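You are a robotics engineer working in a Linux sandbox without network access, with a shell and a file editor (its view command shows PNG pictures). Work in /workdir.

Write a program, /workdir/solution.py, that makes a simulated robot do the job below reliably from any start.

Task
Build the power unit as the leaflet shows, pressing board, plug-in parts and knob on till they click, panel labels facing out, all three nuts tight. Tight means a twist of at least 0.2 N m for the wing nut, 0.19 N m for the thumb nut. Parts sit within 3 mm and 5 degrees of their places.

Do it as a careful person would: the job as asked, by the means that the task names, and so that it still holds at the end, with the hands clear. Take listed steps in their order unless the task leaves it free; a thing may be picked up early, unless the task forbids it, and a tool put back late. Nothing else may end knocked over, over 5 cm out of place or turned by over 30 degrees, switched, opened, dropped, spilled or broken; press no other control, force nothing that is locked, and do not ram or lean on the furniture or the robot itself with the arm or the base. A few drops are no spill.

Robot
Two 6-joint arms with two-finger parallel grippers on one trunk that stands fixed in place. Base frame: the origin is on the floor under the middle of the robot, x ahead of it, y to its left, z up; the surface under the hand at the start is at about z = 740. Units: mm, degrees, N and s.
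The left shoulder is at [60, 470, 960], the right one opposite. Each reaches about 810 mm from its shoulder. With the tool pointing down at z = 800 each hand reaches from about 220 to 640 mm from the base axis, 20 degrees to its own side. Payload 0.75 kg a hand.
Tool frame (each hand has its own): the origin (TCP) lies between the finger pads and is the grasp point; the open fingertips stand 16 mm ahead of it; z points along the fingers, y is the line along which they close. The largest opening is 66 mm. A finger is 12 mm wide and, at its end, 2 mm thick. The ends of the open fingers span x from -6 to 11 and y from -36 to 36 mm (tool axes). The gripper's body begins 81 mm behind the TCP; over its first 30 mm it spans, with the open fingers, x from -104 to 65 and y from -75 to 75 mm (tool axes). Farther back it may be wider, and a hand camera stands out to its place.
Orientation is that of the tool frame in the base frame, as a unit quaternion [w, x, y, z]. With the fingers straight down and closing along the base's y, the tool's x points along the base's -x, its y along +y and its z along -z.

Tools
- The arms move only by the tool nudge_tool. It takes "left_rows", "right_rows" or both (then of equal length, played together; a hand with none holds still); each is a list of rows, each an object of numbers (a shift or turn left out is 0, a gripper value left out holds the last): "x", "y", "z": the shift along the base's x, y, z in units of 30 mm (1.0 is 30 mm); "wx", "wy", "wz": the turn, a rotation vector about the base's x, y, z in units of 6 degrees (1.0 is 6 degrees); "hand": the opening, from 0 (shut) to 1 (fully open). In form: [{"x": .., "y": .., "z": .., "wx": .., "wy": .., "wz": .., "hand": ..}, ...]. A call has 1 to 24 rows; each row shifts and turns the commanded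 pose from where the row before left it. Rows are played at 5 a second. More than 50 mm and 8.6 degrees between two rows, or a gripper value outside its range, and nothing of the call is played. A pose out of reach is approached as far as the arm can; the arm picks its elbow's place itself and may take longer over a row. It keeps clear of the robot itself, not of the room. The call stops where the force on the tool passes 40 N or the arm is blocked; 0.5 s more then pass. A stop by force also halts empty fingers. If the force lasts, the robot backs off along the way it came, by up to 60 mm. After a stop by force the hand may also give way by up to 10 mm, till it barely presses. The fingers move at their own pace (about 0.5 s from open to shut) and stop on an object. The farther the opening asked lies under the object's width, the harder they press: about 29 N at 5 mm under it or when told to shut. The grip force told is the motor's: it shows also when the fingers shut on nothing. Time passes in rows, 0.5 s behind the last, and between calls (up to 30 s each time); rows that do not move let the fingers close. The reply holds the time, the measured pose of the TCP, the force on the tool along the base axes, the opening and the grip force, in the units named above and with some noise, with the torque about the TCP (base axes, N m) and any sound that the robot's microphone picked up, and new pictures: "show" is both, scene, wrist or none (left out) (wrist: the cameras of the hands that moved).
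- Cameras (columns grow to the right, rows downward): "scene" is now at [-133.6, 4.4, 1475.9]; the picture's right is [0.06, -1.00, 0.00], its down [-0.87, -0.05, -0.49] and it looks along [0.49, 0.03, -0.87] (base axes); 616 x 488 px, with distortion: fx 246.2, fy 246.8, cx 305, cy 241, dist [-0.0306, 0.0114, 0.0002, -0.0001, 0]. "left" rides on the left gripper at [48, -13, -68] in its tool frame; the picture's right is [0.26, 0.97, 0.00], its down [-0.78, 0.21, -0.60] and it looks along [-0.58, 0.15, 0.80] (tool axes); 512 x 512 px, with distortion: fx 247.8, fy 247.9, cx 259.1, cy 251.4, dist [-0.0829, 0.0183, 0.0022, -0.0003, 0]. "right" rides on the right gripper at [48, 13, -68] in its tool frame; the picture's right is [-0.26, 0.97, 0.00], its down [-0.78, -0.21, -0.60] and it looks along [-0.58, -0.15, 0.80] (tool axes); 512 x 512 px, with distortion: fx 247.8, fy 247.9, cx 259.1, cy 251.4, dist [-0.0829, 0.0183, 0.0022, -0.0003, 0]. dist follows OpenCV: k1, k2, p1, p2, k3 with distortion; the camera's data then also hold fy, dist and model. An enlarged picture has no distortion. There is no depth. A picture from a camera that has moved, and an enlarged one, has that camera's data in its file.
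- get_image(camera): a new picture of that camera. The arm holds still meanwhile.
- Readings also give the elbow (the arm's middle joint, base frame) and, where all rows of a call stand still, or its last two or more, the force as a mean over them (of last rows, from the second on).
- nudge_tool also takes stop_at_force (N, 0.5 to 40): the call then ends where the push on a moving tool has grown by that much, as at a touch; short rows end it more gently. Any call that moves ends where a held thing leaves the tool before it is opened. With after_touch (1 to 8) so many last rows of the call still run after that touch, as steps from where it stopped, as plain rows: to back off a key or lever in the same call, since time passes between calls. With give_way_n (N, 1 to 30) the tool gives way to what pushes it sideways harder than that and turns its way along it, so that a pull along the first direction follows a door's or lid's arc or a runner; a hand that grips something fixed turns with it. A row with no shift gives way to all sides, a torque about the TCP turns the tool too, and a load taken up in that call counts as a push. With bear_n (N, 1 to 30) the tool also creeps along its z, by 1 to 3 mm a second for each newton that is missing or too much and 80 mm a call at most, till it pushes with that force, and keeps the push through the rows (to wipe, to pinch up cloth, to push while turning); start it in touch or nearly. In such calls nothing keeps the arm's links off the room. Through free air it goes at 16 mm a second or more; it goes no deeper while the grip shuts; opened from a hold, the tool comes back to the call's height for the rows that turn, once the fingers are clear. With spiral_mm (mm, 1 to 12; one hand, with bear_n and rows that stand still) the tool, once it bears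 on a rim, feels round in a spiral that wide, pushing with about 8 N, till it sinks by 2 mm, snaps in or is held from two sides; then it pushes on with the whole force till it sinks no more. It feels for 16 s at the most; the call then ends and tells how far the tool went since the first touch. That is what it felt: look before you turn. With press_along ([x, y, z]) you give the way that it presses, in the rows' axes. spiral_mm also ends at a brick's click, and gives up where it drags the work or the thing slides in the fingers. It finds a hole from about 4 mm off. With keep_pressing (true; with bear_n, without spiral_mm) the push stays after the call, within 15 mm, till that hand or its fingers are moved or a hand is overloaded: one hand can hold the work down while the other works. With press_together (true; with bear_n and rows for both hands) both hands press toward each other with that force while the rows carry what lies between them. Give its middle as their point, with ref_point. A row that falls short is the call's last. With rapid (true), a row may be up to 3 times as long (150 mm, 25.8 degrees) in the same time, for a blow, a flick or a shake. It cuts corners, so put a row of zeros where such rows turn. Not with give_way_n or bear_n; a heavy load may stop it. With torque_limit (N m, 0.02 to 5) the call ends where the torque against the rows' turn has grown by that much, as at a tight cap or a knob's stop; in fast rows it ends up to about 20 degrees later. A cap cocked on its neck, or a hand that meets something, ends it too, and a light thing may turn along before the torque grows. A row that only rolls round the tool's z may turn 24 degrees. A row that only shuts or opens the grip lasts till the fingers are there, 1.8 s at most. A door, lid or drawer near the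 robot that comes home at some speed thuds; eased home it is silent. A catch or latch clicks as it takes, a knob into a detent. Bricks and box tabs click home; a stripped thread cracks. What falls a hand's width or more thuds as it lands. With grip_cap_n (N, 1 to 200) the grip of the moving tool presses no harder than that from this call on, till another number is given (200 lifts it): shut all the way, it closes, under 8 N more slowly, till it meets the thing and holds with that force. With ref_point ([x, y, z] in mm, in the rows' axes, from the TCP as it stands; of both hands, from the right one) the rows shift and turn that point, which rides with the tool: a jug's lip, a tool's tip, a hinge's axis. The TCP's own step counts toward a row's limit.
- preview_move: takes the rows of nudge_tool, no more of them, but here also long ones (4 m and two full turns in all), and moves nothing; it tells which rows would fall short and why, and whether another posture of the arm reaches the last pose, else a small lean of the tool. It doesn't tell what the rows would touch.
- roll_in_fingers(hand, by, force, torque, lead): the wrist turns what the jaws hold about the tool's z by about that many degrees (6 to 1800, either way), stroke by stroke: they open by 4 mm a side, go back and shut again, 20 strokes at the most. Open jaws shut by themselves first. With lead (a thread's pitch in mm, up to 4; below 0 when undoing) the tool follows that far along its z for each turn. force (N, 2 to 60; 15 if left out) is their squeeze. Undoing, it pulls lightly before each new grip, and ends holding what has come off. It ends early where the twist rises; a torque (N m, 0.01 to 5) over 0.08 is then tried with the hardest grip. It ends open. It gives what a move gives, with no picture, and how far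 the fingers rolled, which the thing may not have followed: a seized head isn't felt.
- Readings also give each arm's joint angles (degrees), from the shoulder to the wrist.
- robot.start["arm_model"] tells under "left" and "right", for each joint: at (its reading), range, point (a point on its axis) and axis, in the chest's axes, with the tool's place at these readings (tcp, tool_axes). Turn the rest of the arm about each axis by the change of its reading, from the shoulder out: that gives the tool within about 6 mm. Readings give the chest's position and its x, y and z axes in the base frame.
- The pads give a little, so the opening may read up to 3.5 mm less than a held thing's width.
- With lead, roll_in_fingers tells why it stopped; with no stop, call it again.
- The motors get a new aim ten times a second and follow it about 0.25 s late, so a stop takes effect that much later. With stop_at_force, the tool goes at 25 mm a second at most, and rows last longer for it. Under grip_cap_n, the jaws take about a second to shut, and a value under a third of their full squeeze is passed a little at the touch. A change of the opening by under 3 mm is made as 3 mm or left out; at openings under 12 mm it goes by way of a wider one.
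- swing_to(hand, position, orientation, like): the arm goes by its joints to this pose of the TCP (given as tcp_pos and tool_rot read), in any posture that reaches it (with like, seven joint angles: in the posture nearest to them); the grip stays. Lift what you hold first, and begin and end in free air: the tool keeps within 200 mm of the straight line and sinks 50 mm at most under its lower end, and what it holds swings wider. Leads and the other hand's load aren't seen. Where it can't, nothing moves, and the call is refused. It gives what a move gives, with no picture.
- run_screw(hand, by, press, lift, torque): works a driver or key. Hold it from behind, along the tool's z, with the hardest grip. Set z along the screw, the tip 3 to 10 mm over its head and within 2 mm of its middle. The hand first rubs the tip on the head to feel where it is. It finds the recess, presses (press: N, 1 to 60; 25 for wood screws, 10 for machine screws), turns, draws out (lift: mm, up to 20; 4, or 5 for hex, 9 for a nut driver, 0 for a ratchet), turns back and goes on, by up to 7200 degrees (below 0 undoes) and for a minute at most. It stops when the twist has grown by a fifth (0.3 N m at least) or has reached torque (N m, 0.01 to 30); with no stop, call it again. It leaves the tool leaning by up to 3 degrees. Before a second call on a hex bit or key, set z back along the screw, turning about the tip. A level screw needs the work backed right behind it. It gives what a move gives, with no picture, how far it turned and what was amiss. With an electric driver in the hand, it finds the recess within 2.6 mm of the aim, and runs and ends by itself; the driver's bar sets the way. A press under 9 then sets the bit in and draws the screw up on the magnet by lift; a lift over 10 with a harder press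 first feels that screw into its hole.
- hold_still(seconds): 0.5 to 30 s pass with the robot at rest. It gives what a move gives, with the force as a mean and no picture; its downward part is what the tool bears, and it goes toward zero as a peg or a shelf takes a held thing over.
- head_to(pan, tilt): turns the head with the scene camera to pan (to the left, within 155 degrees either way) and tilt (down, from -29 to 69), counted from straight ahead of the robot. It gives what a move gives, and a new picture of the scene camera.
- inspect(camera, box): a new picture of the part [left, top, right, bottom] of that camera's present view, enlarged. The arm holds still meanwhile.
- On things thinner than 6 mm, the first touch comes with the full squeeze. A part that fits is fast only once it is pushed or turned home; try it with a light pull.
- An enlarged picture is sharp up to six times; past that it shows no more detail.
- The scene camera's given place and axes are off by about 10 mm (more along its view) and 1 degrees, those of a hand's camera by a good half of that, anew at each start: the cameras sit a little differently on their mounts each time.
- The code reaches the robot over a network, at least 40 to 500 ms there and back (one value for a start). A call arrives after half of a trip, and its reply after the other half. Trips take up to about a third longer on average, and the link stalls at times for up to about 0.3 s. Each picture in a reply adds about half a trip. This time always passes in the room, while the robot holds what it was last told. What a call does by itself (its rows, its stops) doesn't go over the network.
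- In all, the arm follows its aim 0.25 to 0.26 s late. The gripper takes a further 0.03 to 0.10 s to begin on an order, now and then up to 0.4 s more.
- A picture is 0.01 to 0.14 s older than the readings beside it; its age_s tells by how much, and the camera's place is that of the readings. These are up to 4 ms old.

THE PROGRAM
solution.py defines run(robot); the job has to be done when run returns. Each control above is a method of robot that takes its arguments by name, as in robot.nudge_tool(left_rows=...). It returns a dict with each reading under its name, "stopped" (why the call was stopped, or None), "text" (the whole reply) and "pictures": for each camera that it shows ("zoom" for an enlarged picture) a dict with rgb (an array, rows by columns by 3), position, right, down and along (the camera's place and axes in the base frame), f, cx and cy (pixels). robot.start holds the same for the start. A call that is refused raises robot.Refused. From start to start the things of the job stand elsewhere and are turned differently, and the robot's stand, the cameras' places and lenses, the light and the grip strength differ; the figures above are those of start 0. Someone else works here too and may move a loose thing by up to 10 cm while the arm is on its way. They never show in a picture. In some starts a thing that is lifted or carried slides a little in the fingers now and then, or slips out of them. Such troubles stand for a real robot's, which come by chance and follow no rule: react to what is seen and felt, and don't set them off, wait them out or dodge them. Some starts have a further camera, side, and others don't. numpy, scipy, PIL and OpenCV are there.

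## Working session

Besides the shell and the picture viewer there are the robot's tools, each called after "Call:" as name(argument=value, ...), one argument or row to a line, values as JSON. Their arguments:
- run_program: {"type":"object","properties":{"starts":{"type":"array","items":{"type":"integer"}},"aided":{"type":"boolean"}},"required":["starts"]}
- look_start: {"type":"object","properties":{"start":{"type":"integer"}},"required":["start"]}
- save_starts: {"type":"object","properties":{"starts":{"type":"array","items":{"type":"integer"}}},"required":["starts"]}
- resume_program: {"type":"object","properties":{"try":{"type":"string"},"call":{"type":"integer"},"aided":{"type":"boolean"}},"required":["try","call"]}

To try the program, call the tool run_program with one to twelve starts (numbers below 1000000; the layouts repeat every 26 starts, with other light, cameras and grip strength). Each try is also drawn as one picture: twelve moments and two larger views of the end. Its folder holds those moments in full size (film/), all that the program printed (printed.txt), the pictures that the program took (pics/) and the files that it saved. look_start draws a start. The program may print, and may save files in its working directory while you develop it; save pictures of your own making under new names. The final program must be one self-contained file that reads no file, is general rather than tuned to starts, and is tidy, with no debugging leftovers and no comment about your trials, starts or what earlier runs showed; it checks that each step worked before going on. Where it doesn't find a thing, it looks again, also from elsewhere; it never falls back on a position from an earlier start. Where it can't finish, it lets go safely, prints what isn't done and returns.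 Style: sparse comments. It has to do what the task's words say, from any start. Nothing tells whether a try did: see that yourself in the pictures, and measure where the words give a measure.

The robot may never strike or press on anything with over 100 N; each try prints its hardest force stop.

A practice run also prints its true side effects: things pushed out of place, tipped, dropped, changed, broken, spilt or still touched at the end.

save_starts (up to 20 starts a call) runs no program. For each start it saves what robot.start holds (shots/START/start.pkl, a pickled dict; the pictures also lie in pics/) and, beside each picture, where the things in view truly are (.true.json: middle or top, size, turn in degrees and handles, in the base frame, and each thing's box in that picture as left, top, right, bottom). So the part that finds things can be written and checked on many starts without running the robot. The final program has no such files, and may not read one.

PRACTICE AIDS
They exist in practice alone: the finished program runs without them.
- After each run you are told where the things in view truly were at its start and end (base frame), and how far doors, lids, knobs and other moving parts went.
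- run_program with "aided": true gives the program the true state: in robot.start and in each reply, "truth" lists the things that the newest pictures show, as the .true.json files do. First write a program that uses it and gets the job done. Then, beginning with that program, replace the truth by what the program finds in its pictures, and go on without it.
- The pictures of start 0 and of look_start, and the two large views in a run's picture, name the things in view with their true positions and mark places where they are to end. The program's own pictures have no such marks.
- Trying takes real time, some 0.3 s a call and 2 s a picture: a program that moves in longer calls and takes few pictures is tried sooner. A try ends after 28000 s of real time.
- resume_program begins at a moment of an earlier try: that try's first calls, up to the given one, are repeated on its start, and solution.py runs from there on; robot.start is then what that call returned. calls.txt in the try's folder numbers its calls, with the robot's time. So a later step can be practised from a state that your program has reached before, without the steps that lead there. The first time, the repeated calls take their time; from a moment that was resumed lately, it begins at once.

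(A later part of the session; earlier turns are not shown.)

View /workdir/pics/c3.png

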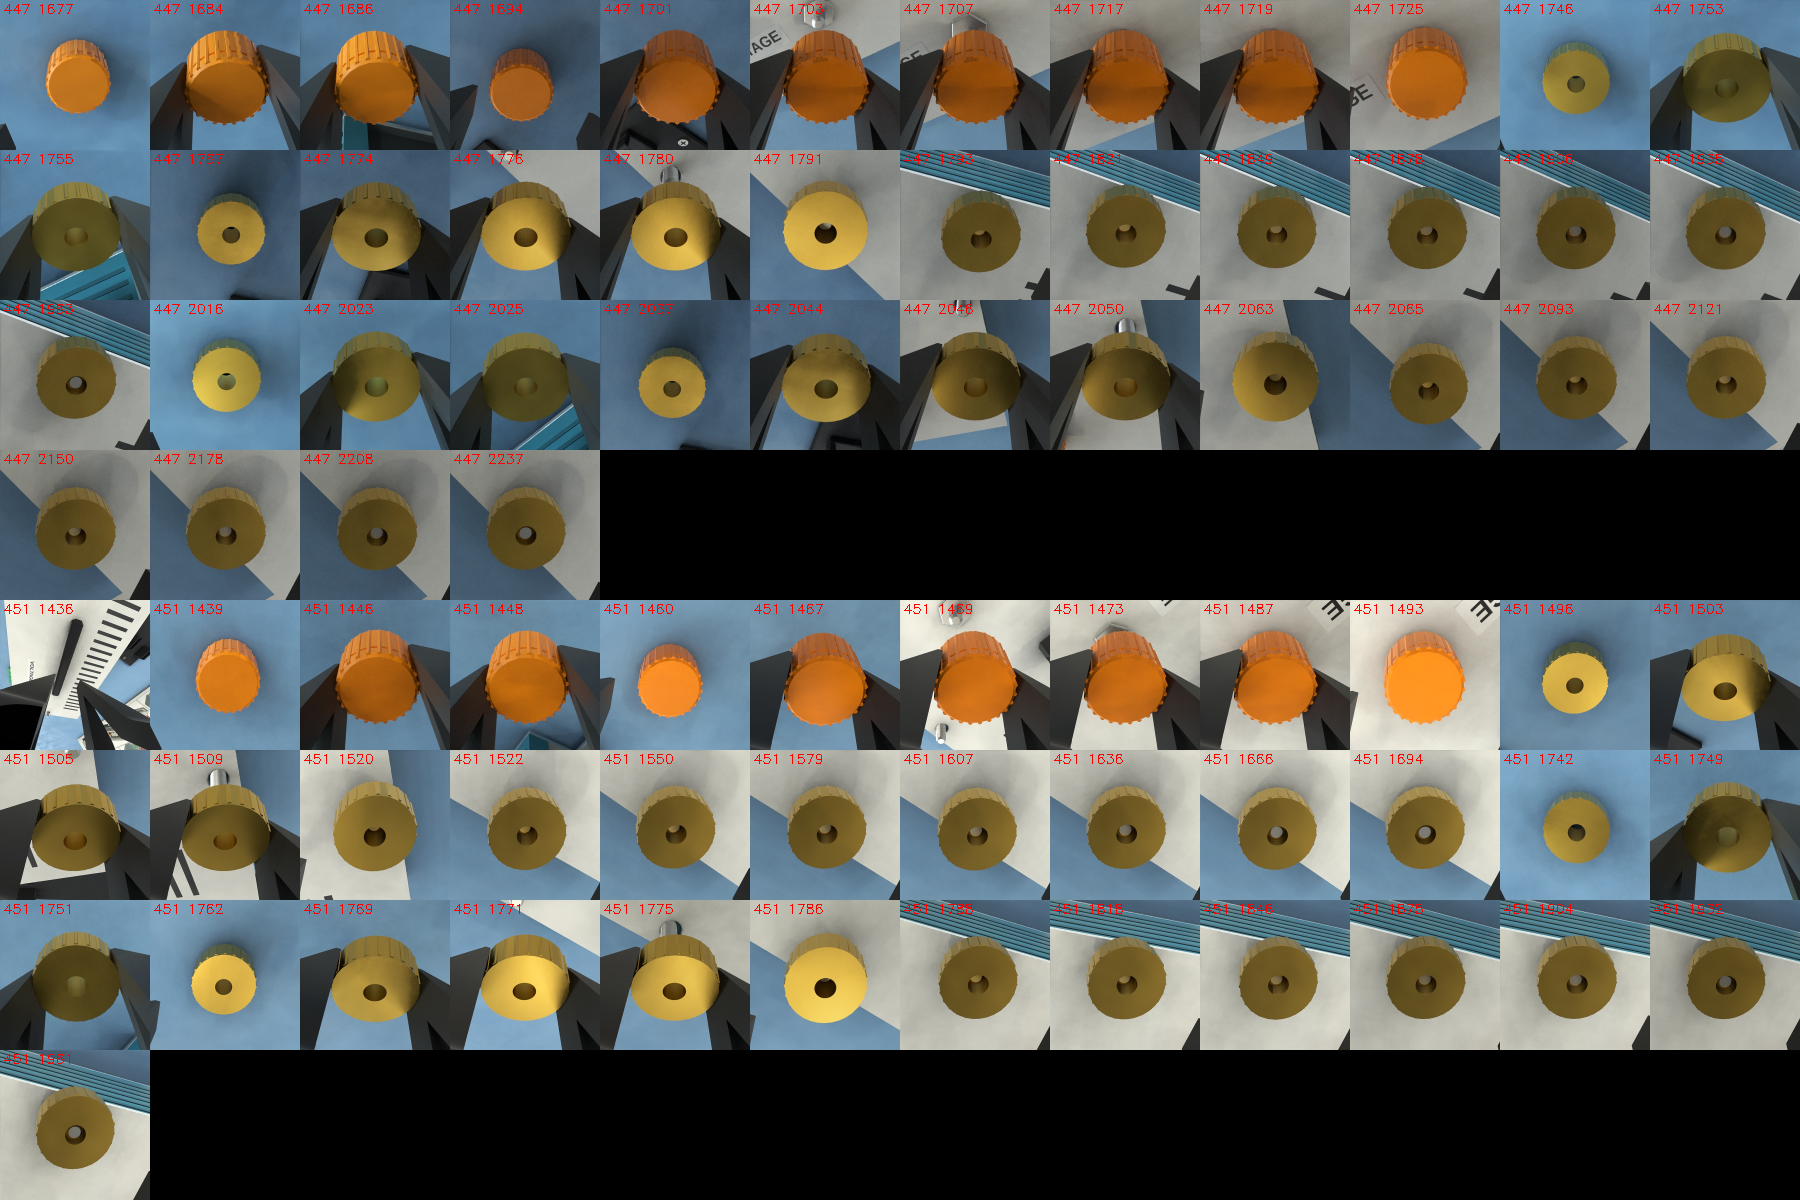

